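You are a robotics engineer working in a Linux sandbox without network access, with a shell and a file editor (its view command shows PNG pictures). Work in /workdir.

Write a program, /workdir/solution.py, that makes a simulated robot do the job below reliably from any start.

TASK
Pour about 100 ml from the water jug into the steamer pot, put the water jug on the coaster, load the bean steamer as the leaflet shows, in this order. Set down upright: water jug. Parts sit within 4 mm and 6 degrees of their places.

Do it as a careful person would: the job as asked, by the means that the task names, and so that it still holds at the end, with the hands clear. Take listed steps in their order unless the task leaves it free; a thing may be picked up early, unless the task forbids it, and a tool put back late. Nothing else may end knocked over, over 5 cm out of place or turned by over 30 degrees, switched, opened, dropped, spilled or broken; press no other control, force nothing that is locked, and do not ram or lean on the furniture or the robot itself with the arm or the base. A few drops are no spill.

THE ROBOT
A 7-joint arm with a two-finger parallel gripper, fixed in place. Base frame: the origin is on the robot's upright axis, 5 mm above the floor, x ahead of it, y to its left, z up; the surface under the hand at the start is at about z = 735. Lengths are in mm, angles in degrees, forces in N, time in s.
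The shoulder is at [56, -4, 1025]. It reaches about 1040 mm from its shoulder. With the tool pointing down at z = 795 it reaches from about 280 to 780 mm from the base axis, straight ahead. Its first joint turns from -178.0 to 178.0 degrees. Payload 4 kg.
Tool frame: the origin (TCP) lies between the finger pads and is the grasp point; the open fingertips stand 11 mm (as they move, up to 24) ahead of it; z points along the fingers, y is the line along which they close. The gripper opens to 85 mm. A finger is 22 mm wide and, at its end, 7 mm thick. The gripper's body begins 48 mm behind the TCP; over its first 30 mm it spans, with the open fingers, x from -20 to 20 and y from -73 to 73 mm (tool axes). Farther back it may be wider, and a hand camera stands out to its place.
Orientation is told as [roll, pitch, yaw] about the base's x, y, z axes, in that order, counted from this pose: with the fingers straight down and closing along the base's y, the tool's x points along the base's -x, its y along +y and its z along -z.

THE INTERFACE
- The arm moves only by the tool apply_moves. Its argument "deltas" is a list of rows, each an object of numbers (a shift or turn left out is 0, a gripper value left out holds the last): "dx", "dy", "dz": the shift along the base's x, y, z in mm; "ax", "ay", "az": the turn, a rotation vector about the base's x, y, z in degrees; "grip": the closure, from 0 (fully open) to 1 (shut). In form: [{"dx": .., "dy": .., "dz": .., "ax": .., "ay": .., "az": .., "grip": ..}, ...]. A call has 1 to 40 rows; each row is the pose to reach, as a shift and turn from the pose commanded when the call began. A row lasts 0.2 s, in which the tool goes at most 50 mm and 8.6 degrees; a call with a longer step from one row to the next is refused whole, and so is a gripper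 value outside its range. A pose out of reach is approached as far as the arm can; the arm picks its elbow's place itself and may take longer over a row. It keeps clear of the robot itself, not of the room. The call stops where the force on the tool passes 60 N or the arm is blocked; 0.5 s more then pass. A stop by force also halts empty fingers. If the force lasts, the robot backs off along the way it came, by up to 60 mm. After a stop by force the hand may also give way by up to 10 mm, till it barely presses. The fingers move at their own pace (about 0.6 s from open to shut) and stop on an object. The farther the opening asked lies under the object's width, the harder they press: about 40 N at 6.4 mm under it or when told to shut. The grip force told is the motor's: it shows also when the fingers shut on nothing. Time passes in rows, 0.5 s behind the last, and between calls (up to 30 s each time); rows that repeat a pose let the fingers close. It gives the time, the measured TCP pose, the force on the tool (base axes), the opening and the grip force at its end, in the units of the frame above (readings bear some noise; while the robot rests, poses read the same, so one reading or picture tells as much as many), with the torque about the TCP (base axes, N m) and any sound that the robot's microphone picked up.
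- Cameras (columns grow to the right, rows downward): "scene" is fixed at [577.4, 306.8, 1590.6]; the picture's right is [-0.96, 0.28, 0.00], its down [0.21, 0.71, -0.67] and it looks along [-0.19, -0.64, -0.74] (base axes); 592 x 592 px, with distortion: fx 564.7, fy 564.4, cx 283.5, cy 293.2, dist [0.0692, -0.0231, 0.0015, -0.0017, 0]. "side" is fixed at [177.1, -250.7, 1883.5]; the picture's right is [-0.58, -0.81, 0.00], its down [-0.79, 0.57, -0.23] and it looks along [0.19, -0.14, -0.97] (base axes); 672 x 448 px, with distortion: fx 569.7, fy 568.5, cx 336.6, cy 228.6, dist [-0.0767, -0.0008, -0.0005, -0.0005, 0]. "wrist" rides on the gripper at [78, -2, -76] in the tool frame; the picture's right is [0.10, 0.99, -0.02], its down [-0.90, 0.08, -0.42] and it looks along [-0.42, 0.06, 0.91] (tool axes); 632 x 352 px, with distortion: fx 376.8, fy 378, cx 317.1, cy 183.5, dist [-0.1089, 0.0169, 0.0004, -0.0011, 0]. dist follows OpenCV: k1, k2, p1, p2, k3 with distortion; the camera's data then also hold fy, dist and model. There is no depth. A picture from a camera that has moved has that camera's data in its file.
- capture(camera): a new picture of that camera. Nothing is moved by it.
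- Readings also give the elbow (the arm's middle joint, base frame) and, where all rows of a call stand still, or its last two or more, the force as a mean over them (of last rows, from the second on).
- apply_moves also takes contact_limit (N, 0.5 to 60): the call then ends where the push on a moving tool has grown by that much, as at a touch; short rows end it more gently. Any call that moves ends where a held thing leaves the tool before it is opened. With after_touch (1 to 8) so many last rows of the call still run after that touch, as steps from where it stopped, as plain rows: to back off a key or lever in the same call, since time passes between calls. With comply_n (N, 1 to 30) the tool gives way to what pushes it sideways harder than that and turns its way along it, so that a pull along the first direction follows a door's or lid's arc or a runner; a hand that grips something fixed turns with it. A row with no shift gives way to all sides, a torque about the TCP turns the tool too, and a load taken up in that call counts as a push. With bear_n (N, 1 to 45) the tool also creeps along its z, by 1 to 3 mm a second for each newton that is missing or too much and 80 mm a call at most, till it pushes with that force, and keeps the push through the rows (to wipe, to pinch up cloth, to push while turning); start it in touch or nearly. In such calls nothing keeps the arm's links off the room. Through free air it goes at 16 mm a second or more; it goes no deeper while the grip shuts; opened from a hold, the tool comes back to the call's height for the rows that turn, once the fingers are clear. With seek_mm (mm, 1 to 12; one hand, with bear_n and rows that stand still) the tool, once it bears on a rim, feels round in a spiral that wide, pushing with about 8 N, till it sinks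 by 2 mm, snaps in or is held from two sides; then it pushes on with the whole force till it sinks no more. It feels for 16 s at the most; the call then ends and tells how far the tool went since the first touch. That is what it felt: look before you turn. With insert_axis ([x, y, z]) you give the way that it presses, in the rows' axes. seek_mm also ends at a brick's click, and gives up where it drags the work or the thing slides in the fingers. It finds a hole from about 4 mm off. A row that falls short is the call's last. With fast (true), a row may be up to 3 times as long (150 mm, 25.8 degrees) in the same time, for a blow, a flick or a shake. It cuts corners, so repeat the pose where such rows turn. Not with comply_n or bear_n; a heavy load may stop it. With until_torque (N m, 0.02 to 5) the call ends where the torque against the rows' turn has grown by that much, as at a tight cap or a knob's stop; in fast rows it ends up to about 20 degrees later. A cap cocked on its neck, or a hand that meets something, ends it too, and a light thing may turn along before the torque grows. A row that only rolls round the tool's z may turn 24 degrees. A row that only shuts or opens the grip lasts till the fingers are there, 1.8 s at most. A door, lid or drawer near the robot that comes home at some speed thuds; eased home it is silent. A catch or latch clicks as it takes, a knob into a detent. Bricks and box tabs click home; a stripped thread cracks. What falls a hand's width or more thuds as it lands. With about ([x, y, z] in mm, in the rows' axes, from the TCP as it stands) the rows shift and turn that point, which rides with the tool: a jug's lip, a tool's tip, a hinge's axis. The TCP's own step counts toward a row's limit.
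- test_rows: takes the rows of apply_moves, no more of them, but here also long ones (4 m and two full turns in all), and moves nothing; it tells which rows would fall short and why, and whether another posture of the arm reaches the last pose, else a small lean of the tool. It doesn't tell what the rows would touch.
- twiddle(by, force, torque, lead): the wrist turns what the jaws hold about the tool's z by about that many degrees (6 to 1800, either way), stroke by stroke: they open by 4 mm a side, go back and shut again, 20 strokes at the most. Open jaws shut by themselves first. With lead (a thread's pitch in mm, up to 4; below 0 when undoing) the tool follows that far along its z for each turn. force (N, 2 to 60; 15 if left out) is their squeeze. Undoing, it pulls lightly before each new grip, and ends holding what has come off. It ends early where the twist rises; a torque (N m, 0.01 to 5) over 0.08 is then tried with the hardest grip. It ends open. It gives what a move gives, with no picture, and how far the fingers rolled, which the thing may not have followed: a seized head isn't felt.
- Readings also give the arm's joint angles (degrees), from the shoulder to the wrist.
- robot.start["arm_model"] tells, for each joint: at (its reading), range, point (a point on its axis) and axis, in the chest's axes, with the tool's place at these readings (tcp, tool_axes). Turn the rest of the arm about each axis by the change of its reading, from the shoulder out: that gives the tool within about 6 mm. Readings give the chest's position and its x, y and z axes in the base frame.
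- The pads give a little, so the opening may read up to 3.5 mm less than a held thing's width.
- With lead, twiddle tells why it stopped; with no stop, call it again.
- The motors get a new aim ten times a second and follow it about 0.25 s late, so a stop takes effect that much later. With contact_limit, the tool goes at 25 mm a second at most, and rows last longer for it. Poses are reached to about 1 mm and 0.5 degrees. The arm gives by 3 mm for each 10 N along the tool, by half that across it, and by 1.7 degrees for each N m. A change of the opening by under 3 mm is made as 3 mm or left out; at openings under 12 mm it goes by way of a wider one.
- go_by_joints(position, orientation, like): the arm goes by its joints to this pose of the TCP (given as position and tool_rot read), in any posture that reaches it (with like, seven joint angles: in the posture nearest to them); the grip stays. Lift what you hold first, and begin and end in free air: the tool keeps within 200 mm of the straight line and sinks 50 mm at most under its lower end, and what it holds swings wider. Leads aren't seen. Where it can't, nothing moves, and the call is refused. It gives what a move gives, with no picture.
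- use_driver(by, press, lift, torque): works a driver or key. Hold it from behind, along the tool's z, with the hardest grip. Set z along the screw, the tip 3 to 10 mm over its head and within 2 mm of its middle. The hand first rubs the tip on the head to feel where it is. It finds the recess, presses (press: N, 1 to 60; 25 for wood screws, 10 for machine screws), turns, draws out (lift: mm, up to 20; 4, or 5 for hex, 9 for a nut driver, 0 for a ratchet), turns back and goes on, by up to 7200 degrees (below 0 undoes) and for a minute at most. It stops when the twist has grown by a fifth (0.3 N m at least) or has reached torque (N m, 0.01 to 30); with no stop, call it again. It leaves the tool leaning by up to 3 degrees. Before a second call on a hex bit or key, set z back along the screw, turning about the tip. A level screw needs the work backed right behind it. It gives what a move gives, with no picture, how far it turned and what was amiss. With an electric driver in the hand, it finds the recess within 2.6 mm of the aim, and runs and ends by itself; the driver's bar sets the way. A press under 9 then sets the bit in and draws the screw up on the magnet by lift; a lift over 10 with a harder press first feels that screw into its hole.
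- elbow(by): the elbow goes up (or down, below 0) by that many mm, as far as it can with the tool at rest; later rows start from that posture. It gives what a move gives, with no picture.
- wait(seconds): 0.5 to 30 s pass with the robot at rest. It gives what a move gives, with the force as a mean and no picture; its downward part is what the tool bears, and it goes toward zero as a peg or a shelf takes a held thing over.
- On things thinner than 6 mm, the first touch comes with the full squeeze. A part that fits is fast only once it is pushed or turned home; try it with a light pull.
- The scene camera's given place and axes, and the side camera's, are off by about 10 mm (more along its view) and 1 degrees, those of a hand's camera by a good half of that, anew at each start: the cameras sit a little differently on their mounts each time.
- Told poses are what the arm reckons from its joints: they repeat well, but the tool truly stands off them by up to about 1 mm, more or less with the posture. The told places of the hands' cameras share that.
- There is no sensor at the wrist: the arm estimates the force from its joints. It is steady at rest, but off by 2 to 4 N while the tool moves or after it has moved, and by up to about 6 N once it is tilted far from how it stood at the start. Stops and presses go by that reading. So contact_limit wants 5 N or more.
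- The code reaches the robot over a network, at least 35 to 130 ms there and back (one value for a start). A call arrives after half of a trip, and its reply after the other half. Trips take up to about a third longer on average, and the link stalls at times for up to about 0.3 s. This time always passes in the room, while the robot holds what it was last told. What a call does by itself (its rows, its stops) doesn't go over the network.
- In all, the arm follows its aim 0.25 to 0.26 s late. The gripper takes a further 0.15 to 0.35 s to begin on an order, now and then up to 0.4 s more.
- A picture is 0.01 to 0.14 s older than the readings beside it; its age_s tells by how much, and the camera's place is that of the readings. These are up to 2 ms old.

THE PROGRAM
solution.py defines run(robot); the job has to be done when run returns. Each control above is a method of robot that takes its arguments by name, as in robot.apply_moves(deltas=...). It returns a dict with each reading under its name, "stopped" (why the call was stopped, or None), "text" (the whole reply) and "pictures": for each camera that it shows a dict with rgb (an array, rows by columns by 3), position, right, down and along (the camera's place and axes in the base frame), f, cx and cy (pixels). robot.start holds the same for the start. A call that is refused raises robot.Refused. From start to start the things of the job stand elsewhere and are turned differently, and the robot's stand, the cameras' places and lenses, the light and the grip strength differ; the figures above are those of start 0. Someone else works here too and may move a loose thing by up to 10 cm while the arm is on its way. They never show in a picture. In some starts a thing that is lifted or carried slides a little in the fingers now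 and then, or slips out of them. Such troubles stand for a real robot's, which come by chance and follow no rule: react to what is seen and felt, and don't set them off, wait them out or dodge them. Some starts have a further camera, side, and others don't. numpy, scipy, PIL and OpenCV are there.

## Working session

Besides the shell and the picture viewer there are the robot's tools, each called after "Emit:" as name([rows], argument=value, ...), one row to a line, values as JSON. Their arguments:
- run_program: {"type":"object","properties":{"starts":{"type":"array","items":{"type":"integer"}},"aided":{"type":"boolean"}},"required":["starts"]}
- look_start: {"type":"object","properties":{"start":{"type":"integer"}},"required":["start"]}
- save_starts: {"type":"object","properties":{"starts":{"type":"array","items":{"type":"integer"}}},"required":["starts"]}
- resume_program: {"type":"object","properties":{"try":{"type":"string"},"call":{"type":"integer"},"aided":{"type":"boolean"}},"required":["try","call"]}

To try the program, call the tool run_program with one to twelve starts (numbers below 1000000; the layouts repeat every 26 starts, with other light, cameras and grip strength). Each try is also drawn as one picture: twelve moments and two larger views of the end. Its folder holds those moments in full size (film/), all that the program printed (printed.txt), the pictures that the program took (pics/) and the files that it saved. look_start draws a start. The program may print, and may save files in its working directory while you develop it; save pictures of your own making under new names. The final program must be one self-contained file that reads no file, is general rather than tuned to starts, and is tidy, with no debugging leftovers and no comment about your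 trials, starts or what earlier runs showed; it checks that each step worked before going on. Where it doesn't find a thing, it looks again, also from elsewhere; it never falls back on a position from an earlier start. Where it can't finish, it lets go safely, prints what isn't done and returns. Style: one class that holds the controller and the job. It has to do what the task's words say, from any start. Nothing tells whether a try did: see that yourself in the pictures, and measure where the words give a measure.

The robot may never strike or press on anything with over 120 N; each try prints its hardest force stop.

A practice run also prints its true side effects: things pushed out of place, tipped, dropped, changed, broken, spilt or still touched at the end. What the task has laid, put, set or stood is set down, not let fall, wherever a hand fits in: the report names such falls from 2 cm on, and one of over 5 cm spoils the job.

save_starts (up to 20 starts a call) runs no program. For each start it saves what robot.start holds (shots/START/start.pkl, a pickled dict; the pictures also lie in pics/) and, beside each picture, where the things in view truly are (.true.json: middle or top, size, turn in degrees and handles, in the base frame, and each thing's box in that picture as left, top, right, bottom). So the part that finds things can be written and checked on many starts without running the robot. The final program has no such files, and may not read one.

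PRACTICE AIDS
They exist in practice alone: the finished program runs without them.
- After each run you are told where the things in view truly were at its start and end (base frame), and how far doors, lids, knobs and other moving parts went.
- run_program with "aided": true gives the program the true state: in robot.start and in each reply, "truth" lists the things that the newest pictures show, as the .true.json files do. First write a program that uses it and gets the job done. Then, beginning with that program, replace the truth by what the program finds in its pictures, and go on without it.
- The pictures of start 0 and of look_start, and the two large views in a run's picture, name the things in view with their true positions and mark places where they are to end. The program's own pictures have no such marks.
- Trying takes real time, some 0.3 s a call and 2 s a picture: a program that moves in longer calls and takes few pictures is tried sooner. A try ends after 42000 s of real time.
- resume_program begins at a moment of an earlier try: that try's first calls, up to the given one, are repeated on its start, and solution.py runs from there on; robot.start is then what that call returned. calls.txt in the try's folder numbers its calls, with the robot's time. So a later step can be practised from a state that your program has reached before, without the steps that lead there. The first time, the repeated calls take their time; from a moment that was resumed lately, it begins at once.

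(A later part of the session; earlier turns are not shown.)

```bash
cd /workdir; cat dev/things.py; cat dev/vision.py
```

```text
# ---------------------------------------------------------------- outlines

def clear_of_hand(view):
    """Picture of ones, with zeros at the border and where the fingers are."""
    if "clear" not in view:
        clear = np.zeros(view["rgb"].shape[:2], np.float32)
        clear[2:-2, 2:-2] = 1
        if view["pose"] is not None:
            position, axes = view["pose"]
            half, tip = view["opening"] / 2, np.interp(view["opening"], [28, 60, 85], [25, 21, 14])
            finger = [(13, half - 2, tip), (13, half + 11, tip), (14, half - 2, tip - 40), (15, half + 18, tip - 45)]
            link = finger[2:] + [(21, 8, -55), (21, 30 + half, -55)]
            for side in (1, -1):
                for part in (finger, link):
                    corners = np.array([(sign * x, side * y, z) for x, y, z in part for sign in (1, -1)])
                    pixels = project(view, position + corners @ axes.T).astype(np.int32)
                    cv2.fillConvexPoly(clear, cv2.convexHull(pixels), 0)
        view["clear"] = clear
    return view["clear"]


def level_grid(middle, half, step):
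    """Points of a level square round a middle; rows run along y, columns along x."""
    ticks = np.arange(-int(half / step), int(half / step) + 1) * step
    x, y = np.meshgrid(ticks, ticks)
    return np.stack([x, y, np.zeros_like(x)], -1) + middle


def seen_at(view, points):
    """Log colours of points, and whether they are in sight."""
    pixels = project(view, points)
    return sample(view["tone"], pixels), sample(clear_of_hand(view), pixels) > 0.99


def correlate(image, kernel):
    return cv2.filter2D(image.astype(np.float32), -1, kernel.astype(np.float32), borderType=cv2.BORDER_CONSTANT)


def ring_score(views, grid, radius):
    """For each grid point as a middle, how much of a level circle is followed by edges."""
    step = grid[0, 1, 0] - grid[0, 0, 0]
    offsets = level_grid(np.zeros(3), radius + 4 * step, step)
    angle = np.arctan2(offsets[..., 1], offsets[..., 0])
    ring = np.exp(-0.5 * ((np.linalg.norm(offsets, axis=-1) - radius) / step) ** 2)
    ring /= ring.sum()
    total = shown = 0.0
    for view in views:
        tone, clear = seen_at(view, grid)
        clear = ndimage.binary_erosion(clear, np.ones((3, 3)))
        gx, gy = cv2.Sobel(tone, -1, 1, 0) / 8, cv2.Sobel(tone, -1, 0, 1) / 8
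        weight = clear / ((gx * gx + gy * gy).sum(2) + 0.003)
        total += correlate((gx * gx - gy * gy).sum(2) * weight, ring * np.cos(2 * angle))
        total += correlate((2 * gx * gy).sum(2) * weight, ring * np.sin(2 * angle))
        shown += correlate(clear, ring)
    return total / np.maximum(shown, 0.9)


def disc_contrast(views, grid, radius, mix):
    """For each grid point as a middle, by how much a mix of log colours is higher in a disc than round it."""
    step = grid[0, 1, 0] - grid[0, 0, 0]
    distance = np.linalg.norm(level_grid(np.zeros(3), radius + 12, step), axis=-1)
    total = shown = 0.0
    for view in views:
        tone, clear = seen_at(view, grid)
        total, shown = total + (tone @ np.array(mix)) * clear, shown + clear
    means, enough = [], True
    for area in (distance < radius - 2, np.abs(distance - radius - 8) < 4):
        share = correlate(shown, area / area.sum())
        means.append(correlate(total, area / area.sum()) / np.maximum(share, 1e-3))
        enough &= share > 0.5
    return (means[0] - means[1]) * enough


def best_places(score, grid, least, apart=30.0):
    """The grid points where a score peaks above a least value, the best first."""
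    size = 2 * int(apart / (grid[0, 1, 0] - grid[0, 0, 0])) + 1
    peaks = (score == ndimage.maximum_filter(score, size)) & (score > least)
    return list(grid[peaks][np.argsort(-score[peaks])])


def best_sightings(scores, yaws, grid, least, apart):
    """The same, for a score that was taken at several yaws."""
    found = []
    for place in best_places(scores.max(0), grid, least, apart):
        column, row = np.round((place - grid[0, 0])[:2] / (grid[0, 1, 0] - grid[0, 0, 0])).astype(int)
        found.append(Sighting(place, yaws[scores[:, row, column].argmax()], scores[:, row, column].max()))
    return found


def soften(step):
    return step / (np.abs(step) + 0.3)


def edges(points, outward, mix=(0, 0, 0)):
    """Part of a model: at each point, a mix of log colours falls outward. With no mix, any change counts."""
    points, outward, mix = np.broadcast_arrays(np.array(points, float), outward, mix)
    return np.stack([points - outward, points + outward, mix], 1)


def lines(points, across, mix):
    """Part of a model: at each point, a mix of log colours is higher than on both sides."""
    half = np.array(across) / 2
    return np.vstack([edges(points + half, half, mix), edges(points - half, -half, mix)])


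def mirrored(*parts):
    """A model made of a quarter and its mirror images in x and y."""
    quarter = np.vstack(parts)
    return np.vstack([quarter * [[x, y, 1], [x, y, 1], [1, 1, 1]] for x in (1, -1) for y in (1, -1)])


def placed(model, height, yaw):
    """A model raised and turned."""
    return np.concatenate([model[:, :2] @ turn([0, 0, yaw]).T + height * UP, model[:, 2:]], 1)


def agreement(views, model, middle, axes, least_shown=0.5):
    """How well, from 0 to 1, the views show a model in a pose."""
    points, mix = model[:, :2] @ axes.T + middle, model[:, 2]
    total = shown = 0.0
    for view in views:
        tone, clear = seen_at(view, points)
        change, clear = tone[:, 0] - tone[:, 1], clear.all(1)
        step = np.where(mix.any(1), (change * mix).sum(1), np.linalg.norm(change, axis=1))
        total, shown = total + soften(step[clear]).sum(), shown + clear.sum()
    return total / max(shown, least_shown * len(model))


def climb(score, start, steps):
    """The nearest peak of a score, and its height."""
    start = np.asarray(start, float)
    for share in (1.0, 0.4):
        simplex = np.vstack([start, start + share * np.diag(np.broadcast_to(steps, start.shape))])
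        found = optimize.minimize(lambda x: -score(x), start, method="Nelder-Mead",
                                  options={"initial_simplex": simplex, "xatol": 0.05, "fatol": 1e-3})
        start = found.x
    return start, -found.fun


def widened(model):
    """A model that also takes edges a little off their places."""
    return edges(model[:, :2].mean(1), model[:, 1] - model[:, 0], model[:, 2])


def refine(views, model, middle, axes, moves):
    """The blend of moves (rows of a shift and a turn) that fits a model best, and how well it then fits."""
    def score(x, shape):
        change = x @ moves
        return agreement(views, shape, middle + change[:3], turn(change[3:]) @ axes)

    x, _ = climb(partial(score, shape=widened(model)), np.zeros(len(moves)), 2.0)
    x, quality = climb(partial(score, shape=model), x, 0.7)
    return x @ moves, quality


def settle(views, model, middle, yaw=0.0, free="xy"):
    """Fit an upright model from a rough pose; free names what may change of x, y, z and the angle a."""
    moves = np.eye(6)[[{"x": 0, "y": 1, "z": 2, "a": 5}[name] for name in free]]
    change, quality = refine(views, model, middle, turn([0, 0, yaw]), moves)
    return Sighting(middle + change[:3], yaw + change[5], quality)


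def confirmed(view, model, thing):
    """A thing as it was seen before, if a new view still shows it there; or None."""
    seen = settle([view], model, thing.middle, thing.yaw)
    return thing if seen.quality > 0.15 and level_distance(seen.middle, thing.middle) < 4 else None


def best_yaw(views, model, middle, yaws):
    return max(yaws, key=lambda yaw: agreement(views, model, middle, turn([0, 0, yaw])))


# ---------------------------------------------------------------- the things

AROUND = heading(np.arange(0.0, 360.0, 4.0))
LIGHT, DARK = np.full(3, 1 / 3), np.full(3, -1 / 3)
RED, GREEN, BLUE, YELLOW = (1, -1, 0), (-1, 1, 0), (-0.8, 0, 1), (0, 1, -0.7)
DIVIDERS = {"blue divider": BLUE, "yellow divider": YELLOW}
BUNDLES = {"first bundle": 45, "second bundle": 135, "third bundle": -45, "fourth bundle": -135}
SEATS = {"lid": 52.0, **dict.fromkeys(DIVIDERS, 44.0), **dict.fromkeys(BUNDLES, 4 + BUNDLE_HEIGHT)}


def handles_model(height):
    return mirrored(lines([(x, 22.3, height) for x in range(88, 106, 2)], (0, 4.5, 0), DARK),
                    lines([(112, y, height) for y in range(2, 16, 3)], (4.5, 0, 0), DARK))


def divider_model(colour):
    """The top edge of a divider, about its middle."""
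    return mirrored(edges([(x, 2, 0) for x in range(6, 76, 4)], (0, 0.9, 0), colour),
                    edges([(77, y, 0) for y in np.linspace(0, 0.9, 4)], (1.2, 0, 0), colour))


def divider_end_model(colour):
    """The lower corner of a divider's end, as the wrist camera sees it when the divider is held."""
    hue = np.array(colour) - np.mean(colour)
    return np.vstack([lines([(x, 0, -31) for x in np.arange(66, 77.5, 0.5)], (0, 5, 0), hue),
                      lines([(x, 0, -31) for x in np.arange(77.5, 85, 0.25)], (0, 5, 0), -hue)])


def jug_model():
    angle = np.arange(-180.0, 180.0, 4.0)
    radius = 39 + 7.3 * np.exp(-((180 - np.abs(angle)) / 21) ** 2)
    handle = np.vstack([edges([(x, side * 10.3, 85) for x in range(45, 66)], (0, side, 0), BLUE) for side in (1, -1)])
    return np.vstack([lines(radius[:, None] * heading(angle) + 93.5 * UP, 2 * heading(angle), BLUE), handle])


POT_RIM = lines(80 * AROUND + 69.5 * UP, 2.5 * AROUND, LIGHT)
POT = np.vstack([POT_RIM, handles_model(56)])
BASKET_HANDLES = handles_model(46)
DIVIDED_BASKET = np.vstack([placed(POT_RIM, -10, 0), placed(divider_model(BLUE), 44, 90),
                            placed(divider_model(YELLOW), 44, 0)])
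LID = np.vstack([edges(17.5 * AROUND + 55.5 * UP, AROUND), edges(72 * AROUND + 12 * UP, AROUND),
                 edges(83.3 * AROUND + 8 * UP, AROUND)])
COASTER = edges(48 * AROUND + 5 * UP, 1.2 * AROUND, RED)
JUG = jug_model()
BUNDLE = mirrored(edges([(5.2, y, np.sqrt(144 - y * y)) for y in np.arange(0.5, 9)], (-1.2, 0, 0), GREEN),
                  edges([(x, 11.9, 0) for x in range(8, 25, 2)], (0, 1.2, 0), GREEN),
                  edges([(29, y, 4) for y in (2, 6)], (2, 0, 0), GREEN))


def pot_places(views, grid):
    return best_places(ring_score(views, grid + 70 * UP, 80.5), grid, 0.5)


def lid_places(views, grid):
    knob = np.clip(disc_contrast(views, grid + 54 * UP, 17, DARK), -0.2, 0.6)
    rings = ring_score(views, grid + 8 * UP, 83.3) + ring_score(views, grid + 12 * UP, 72)
    return best_places(rings + knob, grid, 1.0)


def coaster_places(views, grid):
    red = np.minimum(disc_contrast(views, grid + 6 * UP, 48, RED), 0.4)
    return best_places(ring_score(views, grid + 6 * UP, 48) + red, grid, 0.6)


def jug_places(views, grid):
    blue = np.minimum(disc_contrast(views, grid + 70 * UP, 40, (-1, 0, 1)), 0.4)
    return best_places(ring_score(views, grid + 95 * UP, 39.5) + blue, grid, 0.5)


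def fit_pot(views, place):
    rim = settle(views, POT_RIM, place)
    return settle(views, POT, rim.middle, best_yaw(views, POT, rim.middle, range(0, 180, 2)), "xya")


def fit_lid(views, place):
    return settle(views, LID, place)


def fit_coaster(views, place):
    return settle(views, COASTER, place)


def fit_jug(views, place):
    fits = [settle(views, JUG, place, best_yaw(views, JUG, place, range(first, first + 90, 2)), "xya")
            for first in range(0, 360, 90)]
    best = max(fits, key=lambda fit: fit.quality)
    return settle(views, JUG, best.middle, best_yaw(views, JUG, best.middle, range(360)), "xya")


ROUND_THINGS = {"pot": (pot_places, fit_pot, 95, 0.4), "lid": (lid_places, fit_lid, 40, 0.55),
                "coaster": (coaster_places, fit_coaster, 20, 0.3), "jug": (jug_places, fit_jug, 50, 0.22)}


def fit_basket(view, foot, reach=130.0, near_yaw=None):
    """The basket's foot and the yaw of its handles, where its foot is near a place; or None."""
    holes = match_holes(view, foot[2] + 4, foot, reach, least=20)
    if holes is None:
        return None
    middle, yaw = level_pattern(view, holes, foot[2] + 4)
    middle = middle - 4 * UP
    if near_yaw is None:
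        near_yaw = best_yaw([view], BASKET_HANDLES, middle, (yaw, yaw + 90))
    return Sighting(middle, near_yaw + wrap(yaw - near_yaw, 90), len(holes[0]) / len(hole_pattern()))


def fit_divided_basket(view, foot, yaw):
    """The basket near a pose, by its rim and the cross of its dividers; or None."""
    grid = level_grid(foot, 210, 2.0)
    fits = [settle([view], DIVIDED_BASKET, place, best_yaw([view], DIVIDED_BASKET, place, yaw + np.arange(-44, 45)), "xya")
            for place in [foot] + best_places(ring_score([view], grid + 60 * UP, 80.5), grid, 0.3)[:1]]
    return max((fit for fit in fits if fit.quality > 0.25), key=lambda fit: fit.quality, default=None)


def find_dividers(views, grid, colour):
    """The top edges of dividers of a colour, at the grid's height, the likeliest first."""
    step, size = grid[0, 1, 0] - grid[0, 0, 0], len(grid)
    sights = [seen_at(view, grid) for view in views]
    maps = [np.where(clear, tone @ np.array(colour), np.nan).astype(np.float32) for tone, clear in sights]
    yaws, scores = np.arange(0.0, 180.0, 2.5), []
    for yaw in yaws:
        warp = cv2.getRotationMatrix2D((size // 2, size // 2), yaw, 1.0)
        total = shown = 0.0
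        for image in maps:
            image = cv2.warpAffine(image, warp, (size, size), borderValue=np.nan)
            for gap in (round(6 / step), round(14 / step)):
                ridge = image - np.maximum(np.roll(image, gap, 0), np.roll(image, -gap, 0))
                ridge[:gap] = ridge[-gap:] = np.nan
                total, shown = total + np.nan_to_num(soften(ridge)), shown + np.isfinite(ridge)
        ridge = (total / np.maximum(shown, 1)).astype(np.float32)
        own, longer = (cv2.blur(ridge, (round(length / step) | 1, 1), borderType=cv2.BORDER_CONSTANT)
                       for length in (154, 185))
        scores.append(cv2.warpAffine(2 * own - 1.2 * longer, cv2.invertAffineTransform(warp), (size, size)))
    return best_sightings(np.array(scores), yaws, grid, 0.1, 40.0)


def find_bundles(views, grid):
    """The bundles whose middles lie at about the grid's height, the clearest first."""
    step = grid[0, 1, 0] - grid[0, 0, 0]
    total = shown = 0.0
    for view in views:
        tone, clear = seen_at(view, grid + 6 * UP)
        weight = clear * np.exp(-level_distance(grid, view["origin"]) / 60)
        total, shown = total + weight * (tone @ np.array(GREEN)), shown + weight
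    green = np.where(shown > 0, total / np.maximum(shown, 1e-30), -0.2).astype(np.float32)
    green = cv2.GaussianBlur(green, (0, 0), 2 / step)

    def beside(yaw, along, across):
        x, y, _ = np.round((along * heading(yaw) + across * heading(yaw + 90)) / step).astype(int)
        return np.roll(green, (-y, -x), (0, 1))

    yaws, scores = np.arange(0.0, 180.0, 10.0), []
    for yaw in yaws:
        beans = np.minimum(*(np.mean([beside(yaw, end * x, y) for x in (12, 22) for y in (-6, 6)], 0)
                             for end in (1, -1)))
        band = np.maximum(beside(yaw, 0, 5), beside(yaw, 0, -5))
        ground = np.mean([beside(yaw, x, y) for x in (-16, 16) for y in (-19, 19)], 0)
        scores.append(np.minimum(np.minimum((beans - band) / 2, beans - ground), beans + 0.12))
    return best_sightings(np.array(scores), yaws, grid, 0.1, 16.0)


def refit_bundle(views, bundle):
    """A bundle's place and height from two views, if both show it there."""
    fit = max((settle(views, BUNDLE, bundle.middle + rise * UP, bundle.yaw, "xyza") for rise in (-3, 5)),
              key=lambda fit: fit.quality)
    return fit._replace(quality=min(agreement([view], BUNDLE, fit.middle, turn([0, 0, fit.yaw])) for view in views))


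# ---------------------------------------------------------------- the water

def jug_radius(height):
    return 31.05 + 0.07 * height


def water_volume(level):
    """Millilitres in the upright jug at a level over its foot."""
    return np.pi * (jug_radius(level) ** 3 - jug_radius(2.5) ** 3) / (3 * 0.07) / 1000


def water_level(views, foot, lowest=8.0):
    """The height of the water's dark edge over the jug's foot, and how clear it is."""
    levels = np.arange(lowest, 80.0, 0.25)
    scores = [agreement(views, lines((jug_radius(level) - 1.2) * AROUND + level * UP, 1.3 * AROUND, DARK), foot,
                        np.eye(3)) for level in levels]
    return levels[np.argmax(scores)], max(scores)


def volume_kept(tilt):
    """Millilitres that stay in the jug when it is tipped over its spout by so many degrees."""
    height = np.arange(2.75, JUG_HEIGHT, 0.5)
    radius = jug_radius(height)
    edge = np.clip((LIP_RADIUS - (JUG_HEIGHT - height) / np.tan(np.radians(tilt))) / radius, -1, 1)
    return np.sum(radius ** 2 * (np.arccos(edge) - edge * np.sqrt(1 - edge ** 2))) * 0.5 / 1000


# ---------------------------------------------------------------- the basket's holes

def hole_pattern():
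    return np.vstack([radius * heading((np.arange(count) + 0.5) * 360 / count) for radius, count in HOLE_RINGS])


def dark_dots(view, sigma):
    """Pixels of small round dark spots."""
    image = cv2.GaussianBlur(np.log(view["rgb"].astype(np.float32).mean(2) + 20), (0, 0), sigma)
    xx, yy, xy = (cv2.Sobel(image, -1, *order) / 4 for order in ((2, 0), (0, 2), (1, 1)))
    mean, spread = (xx + yy) / 2, np.hypot((xx - yy) / 2, xy)
    roundness = (mean - spread) * sigma ** 2
    peaks = (roundness == cv2.dilate(roundness, np.ones((5, 5)))) & (roundness > 0.02) & (spread < 0.6 * mean)
    y, x = np.nonzero(peaks[2:-2, 2:-2])
    y, x = y + 2, x + 2
    shifts = [(after - before) / 2 / np.maximum(2 * mean[y, x] - after - before, 1e-9)
              for before, after in ((mean[y, x - 1], mean[y, x + 1]), (mean[y - 1, x], mean[y + 1, x]))]
    return np.column_stack([x, y]) + np.clip(np.column_stack(shifts), -1, 1)


def match_holes(view, z, near=None, reach=130.0, least=30):
    """The holes of a basket floor at about height z, as points of the pattern and their pixels; or None."""
    scale = view["lens"][0, 0] / (view["origin"][2] - z)
    pixels = dark_dots(view, float(np.clip(1.05 * scale, 1.0, 3.0)))
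    if len(pixels) < least:
        return None
    dots = on_plane(view, pixels, z)[:, :2]
    keep = level_distance(dots, view["origin"]) < 600 if near is None else level_distance(dots, near) < reach + 65
    keep &= cKDTree(dots).query(dots, 2)[0][:, 1] > 7
    pixels, dots = pixels[keep], dots[keep]
    if len(dots) < least:
        return None
    corner = dots.min(0) - 70
    marks = np.zeros((dots.max(0) - corner + 70).astype(int), np.float32)
    marks[tuple(np.round(dots - corner).astype(int).T)] = 1
    tree, pattern, guesses = cKDTree(dots), hole_pattern(), []
    turned = np.array([(pattern @ turn([0, 0, yaw]).T)[:, :2] for yaw in np.arange(0, 90, 1.5)])
    for size in (0.94, 0.97, 1.0, 1.03, 1.06):
        radius = np.hypot(*np.mgrid[-75:76, -75:76]) / size
        rings = sum(np.exp(-0.5 * ((radius - ring) / 1.8) ** 2) for ring, _ in HOLE_RINGS) - 0.35 * (radius < 70)
        votes = cv2.filter2D(marks, -1, rings.astype(np.float32))
        peaks = np.argwhere(votes == cv2.dilate(votes, np.ones((9, 9))))
        guesses += [size * turned + corner + peak for peak in peaks[np.argsort(-votes[tuple(peaks.T)])[:2]]]
    guesses = np.concatenate(guesses)
    guess = guesses[np.minimum(tree.query(guesses)[0], 4).sum(1).argmin()]
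    for limit in (3.5, 2.5, 1.5, 1.0, 0.7):
        distance, index = tree.query(guess)
        good = distance < limit
        if good.sum() < least:
            return None
        warp = cv2.findHomography(pattern[good, :2], dots[index[good]])[0]
        if warp is None:
            return None
        guess = cv2.perspectiveTransform(pattern[None, :, :2].copy(), warp)[0]
    return pattern[good], pixels[index[good]]


def level_pattern(view, holes, z):
    """Middle and yaw of matched holes, for a level floor at height z."""
    pattern, seen = holes[0], on_plane(view, holes[1], z)
    a, b = pattern - pattern.mean(0), seen - seen.mean(0)
    yaw = bearing([(a * b).sum(), np.cross(a, b)[:, 2].sum()])
    return seen.mean(0) - turn([0, 0, yaw]) @ pattern.mean(0), yaw


def pattern_pose(view, holes, z):
    """Middle and axes of matched holes, for a floor that may lean."""
    middle, yaw = level_pattern(view, holes, z)

    def error(x):
        return (project(view, holes[0] @ (turn(x[3:]) @ turn([0, 0, yaw])).T + middle + x[:3]) - holes[1]).ravel()

    x = optimize.least_squares(error, np.zeros(6), loss="soft_l1", f_scale=0.3).x
    return middle + x[:3], turn(x[3:]) @ turn([0, 0, yaw])


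def remounted(view, error):
    """A wrist view with its camera shifted (tool axes) and turned (camera axes) by a mounting error."""
    return {**view, "origin": view["origin"] + view["pose"][1] @ error[:3], "axes": view["axes"] @ turn(error[3:6])}


def calibrate(sightings, z):
    """From (view, holes) pairs of one basket: the mounting error, the floor's middle and each view's misfit."""
    middle, yaw = level_pattern(*sightings[0], z)
    patterns = [holes[0] @ turn([0, 0, 90 * round((level_pattern(view, holes, z)[1] - yaw) / 90)]).T
                for view, holes in sightings]
    mount_spread, arm_spread = np.array([5, 5, 5, 0.7, 0.7, 0.7]), np.array([0.4, 0.4, 0.4, 0.05, 0.05, 0.05])

    def error(x):
        parts = [x[:6] / mount_spread, x[10:]]
        for (view, holes), pattern, slack in zip(sightings, patterns, x[10:].reshape(-1, 6)):
            points = pattern @ turn([0, 0, yaw + x[9]]).T + middle + x[6:9]
            parts.append((project(remounted(view, x[:6] + slack * arm_spread), points) - holes[1]).ravel() / 0.3)
        return np.concatenate(parts)

    x = optimize.least_squares(error, np.zeros(10 + 6 * len(sightings)), method="lm").x
    return x[:6], middle + x[6:9], np.linalg.norm(x[10:].reshape(-1, 6), axis=1)
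```

```bash
cd /workdir; cat dev/debug.py dev/lg dev/off.py dev/exp.py dev/ed.py dev/build.py; ls runs/015_start34
```

```text
import pickle,builtins,sys,traceback,os
_log=open('log.txt','w')
def log(*a): builtins.print(*a,file=_log,flush=True)
def print(*a): log('PRINT',*a); builtins.print(*a)
np.set_printoptions(precision=1,suppress=True,linewidth=220)
class Proxy:
    def __init__(s,r): s.r=r; s.start=r.start; s.Refused=r.Refused; s.n=0; s.pics=[]; s.job=None; s.truth=[]; s.before=s.taken=None
    def __getattr__(s,name):
        def call(**k):
            who='/'.join(f.name for f in traceback.extract_stack()[:-1] if hasattr(BeanSteamerJob,f.name) and f.name not in('run','attempt','follow'))
            try: r=getattr(s.r,name)(**k)
            except s.Refused as e: log('REFUSED',who,e); raise
            s.n+=1
            if name=='capture':
                s.truth=r.get('truth') or []; j=s.job
                s.pics.append(dict(who=who,cam={a:b for a,b in r['pictures'][k['camera']].items() if a!='rgb'},pose=pose_of(j.reading) if k['camera']=='wrist' else None,opening=j.opening,mount=j.mount_error,table=j.table,truth=s.truth,things={a:tuple(b) for a,b in j.things.items()},held=j.held and tuple(j.held)))
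                log(f'#{s.n} PIC{len(s.pics)}',who)
                if not j.held: s.before=s.truth
                elif s.truth and getattr(s,'before',None) and getattr(s,'taken',None):
                    p,R=pose_of(j.reading); k=s.taken.split()[-1]
                    A=[u for u in s.before if k in u['name']]; B=[u for u in s.truth if k in u['name']]
                    if A and B:
                        a=min(A,key=lambda u:np.linalg.norm(u['centre']-j.held.position)); b=min(B,key=lambda u:np.linalg.norm(u['centre']-p))
                        d=R.T@(b['centre']-p)-j.held.axes.T@(a['centre']-j.held.position)
                        log('  = INHAND','SLID' if np.linalg.norm(d)>2.6 else '',s.taken,d,'tilt',b['tilt'])
            else:
                ex={a:b for a,b in r.items() if 'sound' in a}
                log(f'#{s.n}',who,'t',r['t'],r['position'],r['tool_rot'],'F',r['force'],'w',r['grip_width'],r['grip_force'],'q',[int(x) for x in r['joint angles']],('STOP '+r['stopped']) if r['stopped'] else '',ex or '', r['text'][:300].replace('\n',' ') if 'seek_mm' in k else '')
            return r
        return call
def fmt(x):
    if isinstance(x,Sighting): return f'<{x.middle} {x.yaw:.1f} q{x.quality:.2f}>'
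    if isinstance(x,dict): return 'view'
    if isinstance(x,tuple): return '('+', '.join(map(fmt,x))+')'
    return f'{x:.2f}' if isinstance(x,float) else str(x)
def err(px,name,t):
    T=[u for u in px.truth if name.split()[-1] in u['name']]
    if not T or t is None: return ''
    u=min(T,key=lambda u:level_distance(u['centre'],t.middle));c=np.array(u['centre'])
    if 'bundle' not in name: c[2]=u['foot_top_z']['divider' in name]
    if name=='jug': c=c-11.3*heading(u['yaw'])
    return f"err {t.middle-c} {wrap(t.yaw-u['yaw'],90):.1f} tilt {u['tilt']}"
def traced(n):
    f=getattr(BeanSteamerJob,n)
    def g(s,*a,**k):
        if n=='take': s.robot.taken=a[0]
        r=f(s,*a,**k); nm=a[0] if a and isinstance(a[0],str) else ''
        log('  =',n,nm,fmt(r),err(s.robot,nm,r[0]) if n.startswith('inspect_') and nm else fmt(s.things[nm])+err(s.robot,nm,s.things[nm]) if n=='take' else ''); return r
    setattr(BeanSteamerJob,n,g)
for n in 'inspect_round inspect_basket inspect_divider inspect_bundle choose lower press free_place seen_in_hand slide_seen take'.split():
    if hasattr(BeanSteamerJob,n): traced(n)
def tracef(n):
    f=globals()[n]
    def g(*a,**k):
        r=f(*a,**k); who=sys._getframe(1).f_code.co_name
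        if hasattr(BeanSteamerJob,who): log('  =',who,n,fmt(r),f'moved {r.middle-a[2]} {r.yaw-(a[3] if len(a)>3 else 0):.1f}' if n=='settle' else '')
        return r
    globals()[n]=g
for n in 'calibrate water_level water_volume settle fit_basket fit_divided_basket'.split(): tracef(n)
def run(robot):
    px=Proxy(robot); first=0
    if 'arm_model' in robot.start and robot.start['t']<1: job=BeanSteamerJob(px)
    else:
        job=BeanSteamerJob.__new__(BeanSteamerJob); first,d=pickle.loads(STATE); job.__dict__.update(d); job.robot=px; job.overview=[]
        job.things={a:Sighting(*b) for a,b in d['things'].items()}; job.held=d['held'] and Grasp(*d['held']); job.reading=robot.wait(seconds=0.5)
    px.job=job; att=job.attempt; steps=job.steps(); job.steps=lambda:steps[first:LAST]; states={}
    def attempt(what,step):
        i=[w for w,_ in steps].index(what); log('=====',i,what,'call',px.n)
        d={a:b for a,b in job.__dict__.items() if a not in('robot','overview','attempt','steps','reading')}; d['things']={a:tuple(b) for a,b in job.things.items()}; d['held']=job.held and tuple(job.held)
        states[i]=pickle.dumps((i,d)); return att(what,step)
    job.attempt=attempt
    try: job.run()
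    finally: pickle.dump((px.pics,states),open('meta.pkl','wb'))
#!/bin/bash
grep -E "${2:-^  =|=====|STOP|PRINT|REFUS}" /workdir/runs/$1/log.txt | sed -E 's/stopped in row ([0-9]+): the force on the tool changed by as much.*/touch r\1/; s/  +/ /g' | cut -c1-${3:-230}
import sys,glob,pickle,json
sys.path.insert(0,'/workdir/dev')
exec(''.join(open(f'/workdir/dev/{n}.py').read() for n in 'core vision things grasps motion looks job'.split()))
from mont import mont
np.set_printoptions(precision=2,suppress=True,linewidth=160)
def lv(f):
    r=pickle.load(open(f,'rb')); k=list(r['pictures'])[0]
    v=make_view(r['pictures'][k],pose_of(r) if 'tool_rot' in r and k=='wrist' else None,r.get('grip_width',85)); v['truth']=r.get('truth'); v['name']=f.split('/')[-1][:-4]; v['r']=r
    return v
def tr(v,n): return [t for t in v['truth'] if n in t['name']]
def bright(im,target=110):
    im=im.astype(np.float32); return np.clip(im*target/max(np.percentile(im,70),1),0,255).astype(np.uint8)
def save(name,im): cv2.imwrite('/workdir/tmp/'+name+'.png',im[:,:,::-1] if im.ndim==3 else im)
def fix(v,x):
    w=dict(v);p,R=v['pose'];w['origin']=v['origin']+R@x[:3];w['axes']=v['axes']@turn(x[3:6]);return w
def rect(v,o,ex,ey,xr,yr,k=4,grid=10,gain=110):
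    xs=np.arange(xr[0],xr[1],1/k);ys=np.arange(yr[1],yr[0],-1/k)
    P=np.array(o,float)+xs[None,:,None]*ex+ys[:,None,None]*ey
    im=cv2.remap(v['rgb'],project(v,P).astype(np.float32),None,cv2.INTER_CUBIC);im=bright(im,gain)
    if grid:
        for x in range(-300,300,grid):
            for y in range(-300,300,grid):
                cv2.circle(im,(int((x-xr[0])*k),int((yr[1]-y)*k)),1 if x and y else 2,(255,255,0) if x%50 and y%50 else (0,255,0),-1)
    return im
RUNS=sorted(glob.glob('/workdir/runs/008*'))
def views(run,pat):
    he=np.load(run+'/he.npy')
    return [remounted(lv(f),he) for f in sorted(glob.glob(run+'/v'+pat+'.pkl'))],he[6]
X,Y=np.array([1.,0,0]),np.array([0,1.,0])
def pics(run,who=''):
    run=glob.glob('/workdir/runs/'+run)[0];M=pickle.load(open(run+'/meta.pkl','rb'))[0];F=sorted([f for f in glob.glob(run+'/pics/*.png') if '/000_' not in f],key=lambda f:int(f.split('/')[-1].split('_')[0]))[-len(M):];out=[]
    assert len(F)==len(M),(len(F),len(M))
    for i,(m,f) in enumerate(zip(M,F)):
        if not re.search(who,m['who']): continue
        v=make_view({**m['cam'],'rgb':cv2.imread(f)[:,:,::-1]},m['pose'],m['opening'])
        if m['pose'] is not None: v=remounted(v,m['mount'])
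        v.update(truth=m['truth'],name=f"{i+1} {m['who'].split('/')[0]}",table=m['table'],things={a:Sighting(*b) for a,b in m['things'].items()},held=m['held'],i=i+1);out.append(v)
    return out
def dots(im,v,P,c=(255,255,0)):
    for p in project(v,P).reshape(-1,2): cv2.circle(im,tuple(np.round(np.clip(p,-9,2000)*4).astype(int).tolist()),2,c,-1,cv2.LINE_AA,2)
    return im
import re
# usage: exp.py RUN STEP bodyfile : dev build whose only step is the given body (self = job)
import sys,subprocess
subprocess.run(['python3','/workdir/dev/build.py','dev','None',sys.argv[1],sys.argv[2]],check=True)
body=open(sys.argv[3]).read()
open('/workdir/solution.py','a').write('\ndef T(s,n): return [(t["centre"],t["yaw"],t["tilt"],t["foot_top_z"]) for t in s.robot.truth if n in t["name"]]\ndef _exp(self):\n'+''.join('    '+l+'\n' for l in body.splitlines())+'BeanSteamerJob.run=_exp\n')
def rep(name,*pairs):
    p=f'/workdir/dev/{name}.py';s=open(p).read()
    for a,b in zip(pairs[::2],pairs[1::2]):
        assert s.count(a)==1,(name,s.count(a),a);s=s.replace(a,b)
    open(p,'w').write(s)
def put(name,text):
    """replace functions/methods by name"""
    import re
    p=f'/workdir/dev/{name}.py';s=open(p).read()
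    m=re.match(r'\n*( *)def (\w+)',text);ind,fn=m.groups()
    a=s.index(f'\n{ind}def {fn}(')+1
    e=re.search(r'\n\n+ {0,%d}[^ \n]'%len(ind),s[a:]);b=a+e.start() if e else len(s.rstrip('\n'))
    open(p,'w').write(s[:a]+text.strip('\n')+s[b:])
import sys,pickle
s=''.join(open(f'/workdir/dev/{n}.py').read() for n in 'core vision things grasps motion looks job'.split())
open('/workdir/dev/all.py','w').write(s)
if sys.argv[1]!='final':
    s+=open('/workdir/dev/debug.py').read()+f"\nLAST={sys.argv[2] if len(sys.argv)>2 else None}\n"
    if len(sys.argv)>3: s+='STATE='+repr(pickle.load(open(sys.argv[3]+'/meta.pkl','rb'))[1][int(sys.argv[4])])+'\n'
compile(s,'s','exec');open('/workdir/solution.py','w').write(s)
calls.txt
film
film.png
log.txt
meta.pkl
pics
printed.txt
solution.py
```

```bash
cd /workdir; awk '/===== 3/,0' runs/015_start34/log.txt | cut -c1-260 | head -30; echo; grep -B14 '===== 3' runs/015_start34/log.txt | cut -c1-230
```

```text
===== 3 put the jug on the coaster call 159
#160 park_jug/glance/travel/sweep t 288.6 [554.5, -39.6, 939.1] [-7.3, 65.6, 117.4] F [0.2, -1.9, -2.2] w 10.0 43.7 q [37, 38, 11, 119, -97, -59, 22]   
#161 PIC40 park_jug/glance/snap
  = INHAND SLID jug [-6.7  0.4  1.9] tilt 1
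#162 park_jug/travel/sweep t 294.0 [500.9, -263.2, 903.7] [-8.1, 65.5, 134.0] F [0.9, -2.2, -0.6] w 10.0 44.1 q [-69, 88, -86, 145, -24, -109, 73]   
PRINT Trying to put the jug on the coaster: a move ended early (out of reach).
#163 let_go/glide t 296.0 [501.7, -262.9, 933.7] [-8.1, 65.5, 134.1] F [2.7, -2.4, -3.3] w 10.0 44.2 q [-70, 75, -84, 144, -33, -101, 63]   
#164 let_go/set_down/travel/sweep t 299.1 [548.3, -277.4, 917.7] [-8.1, 65.5, 143.0] F [0.1, -1.8, -2.4] w 10.0 43.9 q [-77, 77, -80, 136, -24, -79, 73] STOP stopped in row 5: the arm was blocked (upper arm on something outside); the commanded pose is now the 
#165 let_go/lower/feel/glide t 301.9 [546.8, -279.5, 901.6] [-5.9, 66.1, 144.6] F [0.2, -3.6, -1.0] w 10.0 43.7 q [-77, 79, -77, 136, -20, -81, 72] STOP stopped in row 8: the arm was blocked (upper arm on something outside); the commanded pose is now the measu
#166 let_go/lower/feel/glide t 305.1 [545.8, -281.9, 898.8] [-5.2, 65.9, 144.9] F [1.6, -2.9, -1.2] w 10.0 43.3 q [-77, 79, -76, 136, -20, -81, 72] STOP stopped in row 1: the arm was blocked (upper arm on something outside); the commanded pose is now the measu
#167 park_jug/glance/travel/sweep t 306.7 [542.8, -284.0, 894.9] [-4.7, 65.7, 144.9] F [1.8, -2.2, -1.2] w 10.0 43.6 q [-77, 79, -75, 137, -20, -82, 72] STOP stopped in row 2: the arm was blocked (upper arm on something outside); the commanded pose is now the 
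PRINT Trying to put the jug on the coaster: a move ended early (stopped in row 2: the arm was blocked (upper arm on something outside); the commanded pose is now the measured one).
#168 let_go/glide t 308.4 [540.8, -283.8, 888.9] [-5.3, 65.0, 144.2] F [1.3, -0.6, -3.1] w 10.0 43.6 q [-76, 79, -75, 137, -20, -81, 71] STOP stopped in row 3: the arm was blocked (upper arm on something outside); the commanded pose is now the measured one  
#169 let_go/lower/feel/glide t 311.1 [538.0, -288.6, 869.4] [-3.8, 65.3, 145.2] F [-1.5, -5.4, -3.3] w 10.0 44.0 q [-76, 80, -70, 137, -16, -82, 68] STOP stopped in row 8: the arm was blocked (upper arm on something outside); the commanded pose is now the meas
#170 let_go/lower/feel/glide t 312.4 [539.5, -285.8, 872.1] [-4.5, 65.0, 145.0] F [2.8, -0.1, -2.3] w 10.0 44.0 q [-76, 79, -70, 137, -16, -81, 68]   
#171 let_go/lower/feel/glide t 315.4 [537.2, -289.7, 847.6] [-2.8, 65.6, 146.1] F [-0.8, 1.9, -7.5] w 10.0 44.4 q [-75, 82, -65, 136, -11, -83, 66] STOP stopped in row 10: the arm was blocked (upper arm on something outside); the commanded pose is now the meas
#172 let_go/lower/feel/glide t 316.8 [539.0, -287.7, 850.7] [-3.5, 65.4, 145.8] F [0.2, -2.8, -1.7] w 10.0 44.2 q [-75, 81, -66, 136, -12, -82, 66]   
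#173 let_go/lower/feel/glide t 321.0 [539.4, -289.1, 805.2] [-3.1, 65.6, 146.2] F [2.9, -0.7, -0.9] w 10.0 44.1 q [-73, 84, -57, 134, -3, -83, 62] STOP stopped in row 16: the arm was blocked (upper arm on something outside); the commanded pose is now the measu
#174 let_go/lower/feel/glide t 322.4 [537.4, -289.0, 808.1] [-3.5, 65.6, 145.9] F [2.1, -2.2, -2.2] w 10.0 43.9 q [-73, 85, -58, 135, -3, -83, 63]   
#175 let_go/lower/feel/glide t 324.1 [539.0, -288.0, 802.6] [-5.6, 65.9, 143.9] F [2.8, -3.2, -1.3] w 10.0 43.7 q [-73, 86, -57, 134, -2, -83, 62] STOP stopped in row 6: the force on the tool changed by as much as was asked; the commanded pose now lies on the 
#176 let_go/lower/feel/glide t 325.5 [537.8, -289.8, 808.5] [-4.8, 65.1, 144.6] F [1.5, -2.9, -1.9] w 10.0 44.1 q [-73, 84, -58, 134, -4, -82, 62]   
#177 let_go/lower/feel/glide t 327.2 [538.8, -288.2, 802.8] [-5.5, 65.6, 144.0] F [0.7, -1.1, -2.2] w 10.0 43.9 q [-73, 85, -56, 134, -2, -83, 61] STOP stopped in row 6: the force on the tool changed by as much as was asked; the commanded pose now lies on the 
  = lower  15.80 
#178 let_go/release/set_opening t 328.4 [538.9, -288.4, 802.9] [-5.5, 65.6, 144.0] F [1.1, -1.1, -1.7] w 18.9 0.0 q [-73, 85, -56, 134, -2, -83, 61]   
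#179 let_go/release/glide t 330.8 [502.9, -267.0, 800.0] [-4.4, 65.4, 145.3] F [0.9, -1.9, -2.2] w 18.9 0.5 q [-73, 87, -54, 141, 0, -91, 61]   
#180 let_go/glide t 332.9 [502.2, -268.1, 894.8] [-4.9, 65.1, 144.7] F [1.5, -4.0, -2.4] w 18.9 0.0 q [-76, 72, -68, 144, -18, -84, 60]   
#181 park_jug/take_jug/locate/inspect_round/look/picture_from/travel/go_by_joints t 339.5 [478.5, -235.9, 946.7] [-0.2, 22.9, 150.3] F [0.8, -0.5, -1.6] w 18.9 0.0 q [-29, 15, 0, 113, 0, 28, 0]   
#182 park_jug/take_jug/locate/inspect_round/look/picture_from/travel/glide t 340.9 [478.2, -234.8, 898.7] [0.2, 22.5, 150.5] F [1.1, -1.1, -0.3] w 18.9 0.2 q [-28, 20, 1, 116, 0, 19, 0]   
#183 park_jug/take_jug/locate/inspect_round/look/picture_from/set_opening t 342.3 [478.2, -234.7, 899.0] [0.2, 22.5, 150.5] F [1.1, -1.1, -0.3] w 85.1 0.0 q [-28, 20, 1, 116, 0, 19, 0]   
#184 PIC41 park_jug/take_jug/locate/inspect_round/look/picture_from/snap

  = INHAND SLID jug [-5.8  0.3  1.9] tilt 2
  = bring_jug_over_pot settle <[672.7 107.2 731.1] 10.2 q0.24> moved [-1.   2.1  0. ] 0.0
#153 pour/tip_jug t 264.6 [651.2, 38.2, 904.2] [69.9, 38.2, -131.5] F [1.6, -3.1, -2.0] w 10.0 43.7 q [45, 51, 24, 120, -60, -53, 49]   
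#154 pour/tip_jug t 272.4 [652.1, 37.2, 903.0] [69.8, 37.4, -131.6] F [0.9, -1.3, -1.6] w 10.0 43.7 q [46, 52, 25, 120, -60, -52, 49]   
#155 pour/tip_jug t 276.9 [648.7, 25.4, 893.9] [-7.1, 65.8, 163.0] F [0.9, -2.6, -2.8] w 10.0 43.8 q [17, 43, 6, 131, -21, -59, -5]   
#156 pour/tip_jug t 279.5 [648.8, 25.5, 893.8] [-7.0, 65.8, 163.0] F [0.7, -2.7, -2.8] w 10.0 43.6 q [17, 43, 6, 131, -21, -59, -5]   
#157 PIC38 pour/snap
  = INHAND SLID jug [-6.1  0.8  2.1] tilt 2
#158 pour/glance/travel/sweep t 283.6 [556.9, 299.3, 938.3] [-8.7, 65.8, 155.2] F [1.1, -2.9, -2.4] w 10.0 43.6 q [58, 42, 0, 108, -88, -61, 28]   
#159 PIC39 pour/glance/snap
  = INHAND SLID jug [-6.5  0.3  1.7] tilt 1
  = seen_in_hand jug <[671.2  87.9 832. ] -99.1 q0.37> 
  = seen_in_hand jug <[585.9 358.1 877. ] -105.1 q0.45> 
  = pour water_volume 20.99 
===== 3 put the jug on the coaster call 159
```

```bash
cd /workdir; awk '/===== 3/,0' runs/015_start37/log.txt | cut -c1-260 | head -16; echo; awk '/===== 1/,0' runs/015_start58/log.txt | cut -c1-230 | head -40
```

```text
===== 3 put the jug on the coaster call 152
#153 park_jug/glance/travel/sweep t 278.3 [545.4, -42.0, 950.2] [-7.5, 66.5, 114.1] F [-0.2, 1.9, -2.2] w 10.1 77.0 q [32, 37, 2, 117, -99, -66, 23]   
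#154 PIC36 park_jug/glance/snap
  = INHAND  jug [0.1 1.8 1.7] tilt 1
#155 park_jug/travel/sweep t 283.7 [484.6, -291.6, 915.2] [-5.7, 66.5, 134.3] F [0.9, -1.7, -1.5] w 10.1 76.9 q [-74, 83, -83, 145, -25, -104, 70] STOP stopped in row 15: the arm was blocked (upper arm on something outside); the commanded pose is now the measu
PRINT Trying to put the jug on the coaster: a move ended early (stopped in row 15: the arm was blocked (upper arm on something outside); the commanded pose is now the measured one).
#156 let_go/glide t 285.1 [483.5, -291.1, 914.1] [-5.7, 65.7, 133.8] F [0.8, -0.1, 0.0] w 10.1 76.5 q [-74, 82, -84, 145, -27, -104, 70] STOP stopped in row 4: the arm was blocked (upper arm on something outside); the commanded pose is now the measured one  
#157 let_go/lower/feel/glide t 286.4 [485.2, -291.1, 916.2] [-5.3, 66.8, 134.4] F [2.5, 1.3, -2.4] w 10.1 77.0 q [-74, 85, -85, 145, -25, -106, 73] STOP stopped in row 4: the arm was blocked (upper arm on something outside); the commanded pose is now the measu
#158 let_go/lower/feel/glide t 287.2 [487.4, -289.2, 913.6] [-4.2, 66.5, 135.9] F [7.5, 9.5, -3.0] w 10.1 76.8 q [-73, 85, -85, 145, -25, -106, 73] STOP stopped in row 1: the arm was blocked (upper arm on something outside); the commanded pose is now the measu
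#159 park_jug/glance/travel/sweep t 290.8 [542.0, -45.6, 951.3] [-8.2, 66.3, 112.7] F [0.9, -0.2, -2.8] w 10.1 77.0 q [-4, 51, -53, 116, -86, -105, 21]   
#160 park_jug/glance/travel/raise_elbow t 292.9 [542.5, -45.9, 951.6] [-8.2, 66.3, 112.8] F [2.6, 1.4, -2.2] w 10.1 76.7 q [19, 38, -14, 117, -95, -76, 22]   
#161 park_jug/glance/travel/glide t 293.9 [544.2, -41.6, 950.4] [-8.3, 66.4, 112.8] F [2.6, 0.3, -0.4] w 10.1 77.4 q [20, 38, -14, 117, -96, -77, 22]   
#162 PIC37 park_jug/glance/snap
  = INHAND  jug [0.2 1.2 0.6] tilt 0
#163 park_jug/travel/sweep t 298.8 [481.8, -295.6, 910.9] [-5.4, 65.5, 133.8] F [0.1, -1.4, -2.2] w 10.1 76.6 q [-74, 80, -82, 144, -27, -102, 68] STOP stopped in row 16: the arm was blocked; the commanded pose is now the measured one  
PRINT Trying to put the jug on the coaster: a move ended early (stopped in row 16: the arm was blocked; the commanded pose is now the measured one).

===== 1 find the things call 49
#50 find_things/locate/inspect_round/look/picture_from/travel/glide t 87.2 [585.7, 110.0, 956.2] [-0.1, 20.2, -167.8] F [0.8, -0.5, 3.2] w 85.2 0.1 q [-9, 25, -29, 98, 21, 40, -17]   
#51 find_things/locate/inspect_round/look/picture_from/travel/sweep t 89.5 [604.0, 317.2, 955.9] [0.4, 24.6, -149.4] F [0.1, -0.5, 2.8] w 85.2 0.2 q [12, 35, -28, 84, 27, 41, -20]   
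#52 find_things/locate/inspect_round/look/picture_from/travel/raise_elbow t 90.7 [604.0, 317.2, 956.0] [0.3, 24.7, -149.5] F [0.2, -0.3, 3.1] w 85.2 0.1 q [17, 33, -21, 85, 20, 39, -15]   
#53 find_things/locate/inspect_round/look/picture_from/travel/glide t 91.7 [603.9, 316.8, 941.3] [0.0, 25.1, -149.2] F [-0.9, -0.5, 2.9] w 85.2 0.0 q [16, 34, -21, 87, 21, 36, -15]   
#54 PIC14 find_things/locate/inspect_round/look/picture_from/snap
  = inspect_round lid (<[633.7 339.6 741.3] 0.0 q0.69>, view) err [-0.3  0.6  0.3] 0.0 tilt 0
#55 find_things/locate/inspect_round/look/picture_from/travel/glide t 93.2 [604.4, 316.0, 956.5] [0.0, 25.2, -149.2] F [-1.5, 1.1, 2.7] w 85.2 0.1 q [16, 33, -21, 85, 20, 38, -14]   
#56 find_things/locate/inspect_round/look/picture_from/travel/sweep t 96.8 [523.5, -83.9, 996.0] [-0.3, 24.9, 170.1] F [-0.5, -0.2, 1.5] w 85.2 0.1 q [-22, 10, -13, 111, 3, 34, -2]   
#57 find_things/locate/inspect_round/look/picture_from/travel/raise_elbow t 97.6 [523.8, -83.5, 995.7] [-0.3, 24.9, 170.2] F [-0.5, -0.2, 1.4] w 85.2 0.1 q [-22, 10, -13, 110, 3, 34, -2]   
#58 PIC15 find_things/locate/inspect_round/look/picture_from/snap
  = inspect_round fit_basket None 
  = inspect_round pot (<[563.5 -83.5 741.3] 153.6 q0.55>, view) err [-0.5  0.5  0.3] 0.6 tilt 0
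#59 find_things/locate/inspect_divider/look/picture_from/travel/sweep t 102.8 [527.9, -296.4, 955.7] [0.1, 25.1, 148.1] F [-1.4, 0.2, 0.9] w 85.2 0.1 q [-34, 22, -2, 101, 2, 30, -1]   
#60 find_things/locate/inspect_divider/look/picture_from/travel/glide t 104.1 [527.4, -295.1, 929.4] [-0.1, 24.7, 148.0] F [-0.9, -0.1, 1.8] w 85.2 0.1 q [-35, 25, -4, 103, 3, 26, -2]   
#61 PIC16 find_things/locate/inspect_divider/look/picture_from/snap
  = inspect_divider settle <[ 566.7 -313.6  789.3] 171.7 q0.73> moved [-0.2 -0.2  0. ] -0.8
  = inspect_divider settle <[ 559.4 -363.5  789.3] 175.0 q0.21> moved [-0.   0.9  0. ] 2.5
  = inspect_divider blue divider (<[ 566.7 -313.6  789.3] 171.7 q0.73>, view) err [-0.3  0.4  0.3] -0.3 tilt 0
#62 find_things/locate/inspect_divider/look/picture_from/travel/glide t 105.4 [527.5, -294.6, 956.8] [-0.1, 24.7, 148.1] F [-0.3, 0.5, 1.7] w 85.2 0.0 q [-35, 22, -4, 101, 3, 31, -2]   
#63 find_things/locate/inspect_divider/look/picture_from/travel/sweep t 107.2 [528.5, -312.9, 956.3] [0.3, 24.9, 171.8] F [-1.0, 1.2, 2.8] w 85.2 0.0 q [-55, 27, -21, 95, -3, 36, 32]   
#64 find_things/locate/inspect_divider/look/picture_from/travel/raise_elbow t 108.7 [528.3, -312.8, 956.2] [0.3, 24.9, 171.6] F [-0.6, 1.1, 2.4] w 85.2 0.0 q [-43, 25, -3, 96, -18, 37, 44]   
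#65 find_things/locate/inspect_divider/look/picture_from/travel/glide t 110.0 [528.9, -312.6, 928.3] [0.0, 25.3, 172.0] F [-0.9, 1.1, 2.8] w 85.2 0.1 q [-45, 28, -5, 98, -19, 33, 47]   
#66 PIC17 find_things/locate/inspect_divider/look/picture_from/snap
  = inspect_divider settle <[ 566.7 -313.7  789.3] 171.8 q0.73> moved [-0.  -0.1  0. ] -0.7
  = inspect_divider settle <[ 559.  -363.4  789.3] 174.9 q0.22> moved [-1.7  1.2  0. ] 2.4
  = inspect_divider blue divider (<[ 566.7 -313.7  789.3] 171.8 q0.73>, view) err [-0.3  0.3  0.3] -0.2 tilt 0
#67 find_things/locate/inspect_divider/look/picture_from/travel/glide t 113.8 [528.8, -312.5, 956.7] [0.1, 25.3, 172.1] F [-1.2, 0.2, 1.5] w 85.2 0.2 q [-44, 25, -4, 96, -18, 37, 45]   
#68 find_things/locate/inspect_divider/look/picture_from/travel/sweep t 116.8 [885.2, -317.4, 957.4] [-0.2, 36.9, 159.3] F [-2.7, 0.4, 4.6] w 85.6 0.4 q [-19, 65, 11, 23, -13, 54, 4]   
#69 find_things/locate/inspect_divider/look/picture_from/travel/glide t 118.7 [900.0, -318.3, 954.6] [-3.1, 39.0, 157.7] F [-3.7, 1.1, 6.4] w 86.0 1.6 q [-20, 67, 10, 20, -14, 53, 4] STOP stopped in row 4: the arm was blocked (han
PRINT Trying to find the things: a move ended early (stopped in row 4: the arm was blocked (hand on something outside); the commanded pose is now the measured one).
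#70 let_go/glide t 119.7 [900.3, -318.0, 954.9] [-2.5, 39.0, 158.3] F [-4.6, 1.2, 5.1] w 85.6 0.9 q [-20, 67, 10, 20, -14, 53, 4]   
#71 find_things/locate/inspect_divider/look/picture_from/travel/sweep t 123.8 [885.1, -317.7, 956.3] [0.0, 37.2, 158.9] F [-2.2, 0.3, 5.7] w 85.6 1.0 q [-18, 65, 11, 24, -12, 53, 3]   
#72 find_things/locate/inspect_divider/look/picture_from/travel/glide t 125.1 [898.5, -318.5, 948.2] [-1.3, 38.5, 159.1] F [-3.3, 2.2, 26.7] w 84.0 0.1 q [-19, 68, 10, 20, -13, 53, 4]   
PRINT Trying to find the things: a move ended early (out of reach).
#73 let_go/glide t 126.3 [897.3, -318.5, 949.2] [-1.2, 38.0, 159.1] F [-2.8, 1.8, 22.6] w 84.4 0.1 q [-19, 68, 10, 18, -13, 55, 3]   
#74 find_things/locate/inspect_divider/look/picture_from/travel/glide t 130.2 [888.2, -315.9, 949.4] [-1.0, 37.7, 159.1] F [-2.1, 1.6, 16.5] w 85.2 0.0 q [-19, 65, 10, 25, -13, 51, 4]   
#75 find_things/locate/inspect_divider/look/picture_from/travel/sweep t 131.2 [885.1, -316.9, 950.7] [0.3, 36.9, 159.2] F [-2.4, 2.6, 11.2] w 85.6 0.0 q [-18, 65, 11, 24, -12, 53, 3]   
#76 find_things/locate/inspect_divider/look/picture_from/travel/glide t 133.2 [896.3, -318.8, 949.5] [-2.1, 38.1, 158.6] F [-9.7, 4.1, 7.0] w 84.8 0.0 q [-20, 68, 10, 20, -13, 54, 4] STOP stopped in row 4: the arm was blocked (han
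PRINT Trying to find the things: a move ended early (stopped in row 4: the arm was blocked (hand on something outside); the commanded pose is now the measured one).
```

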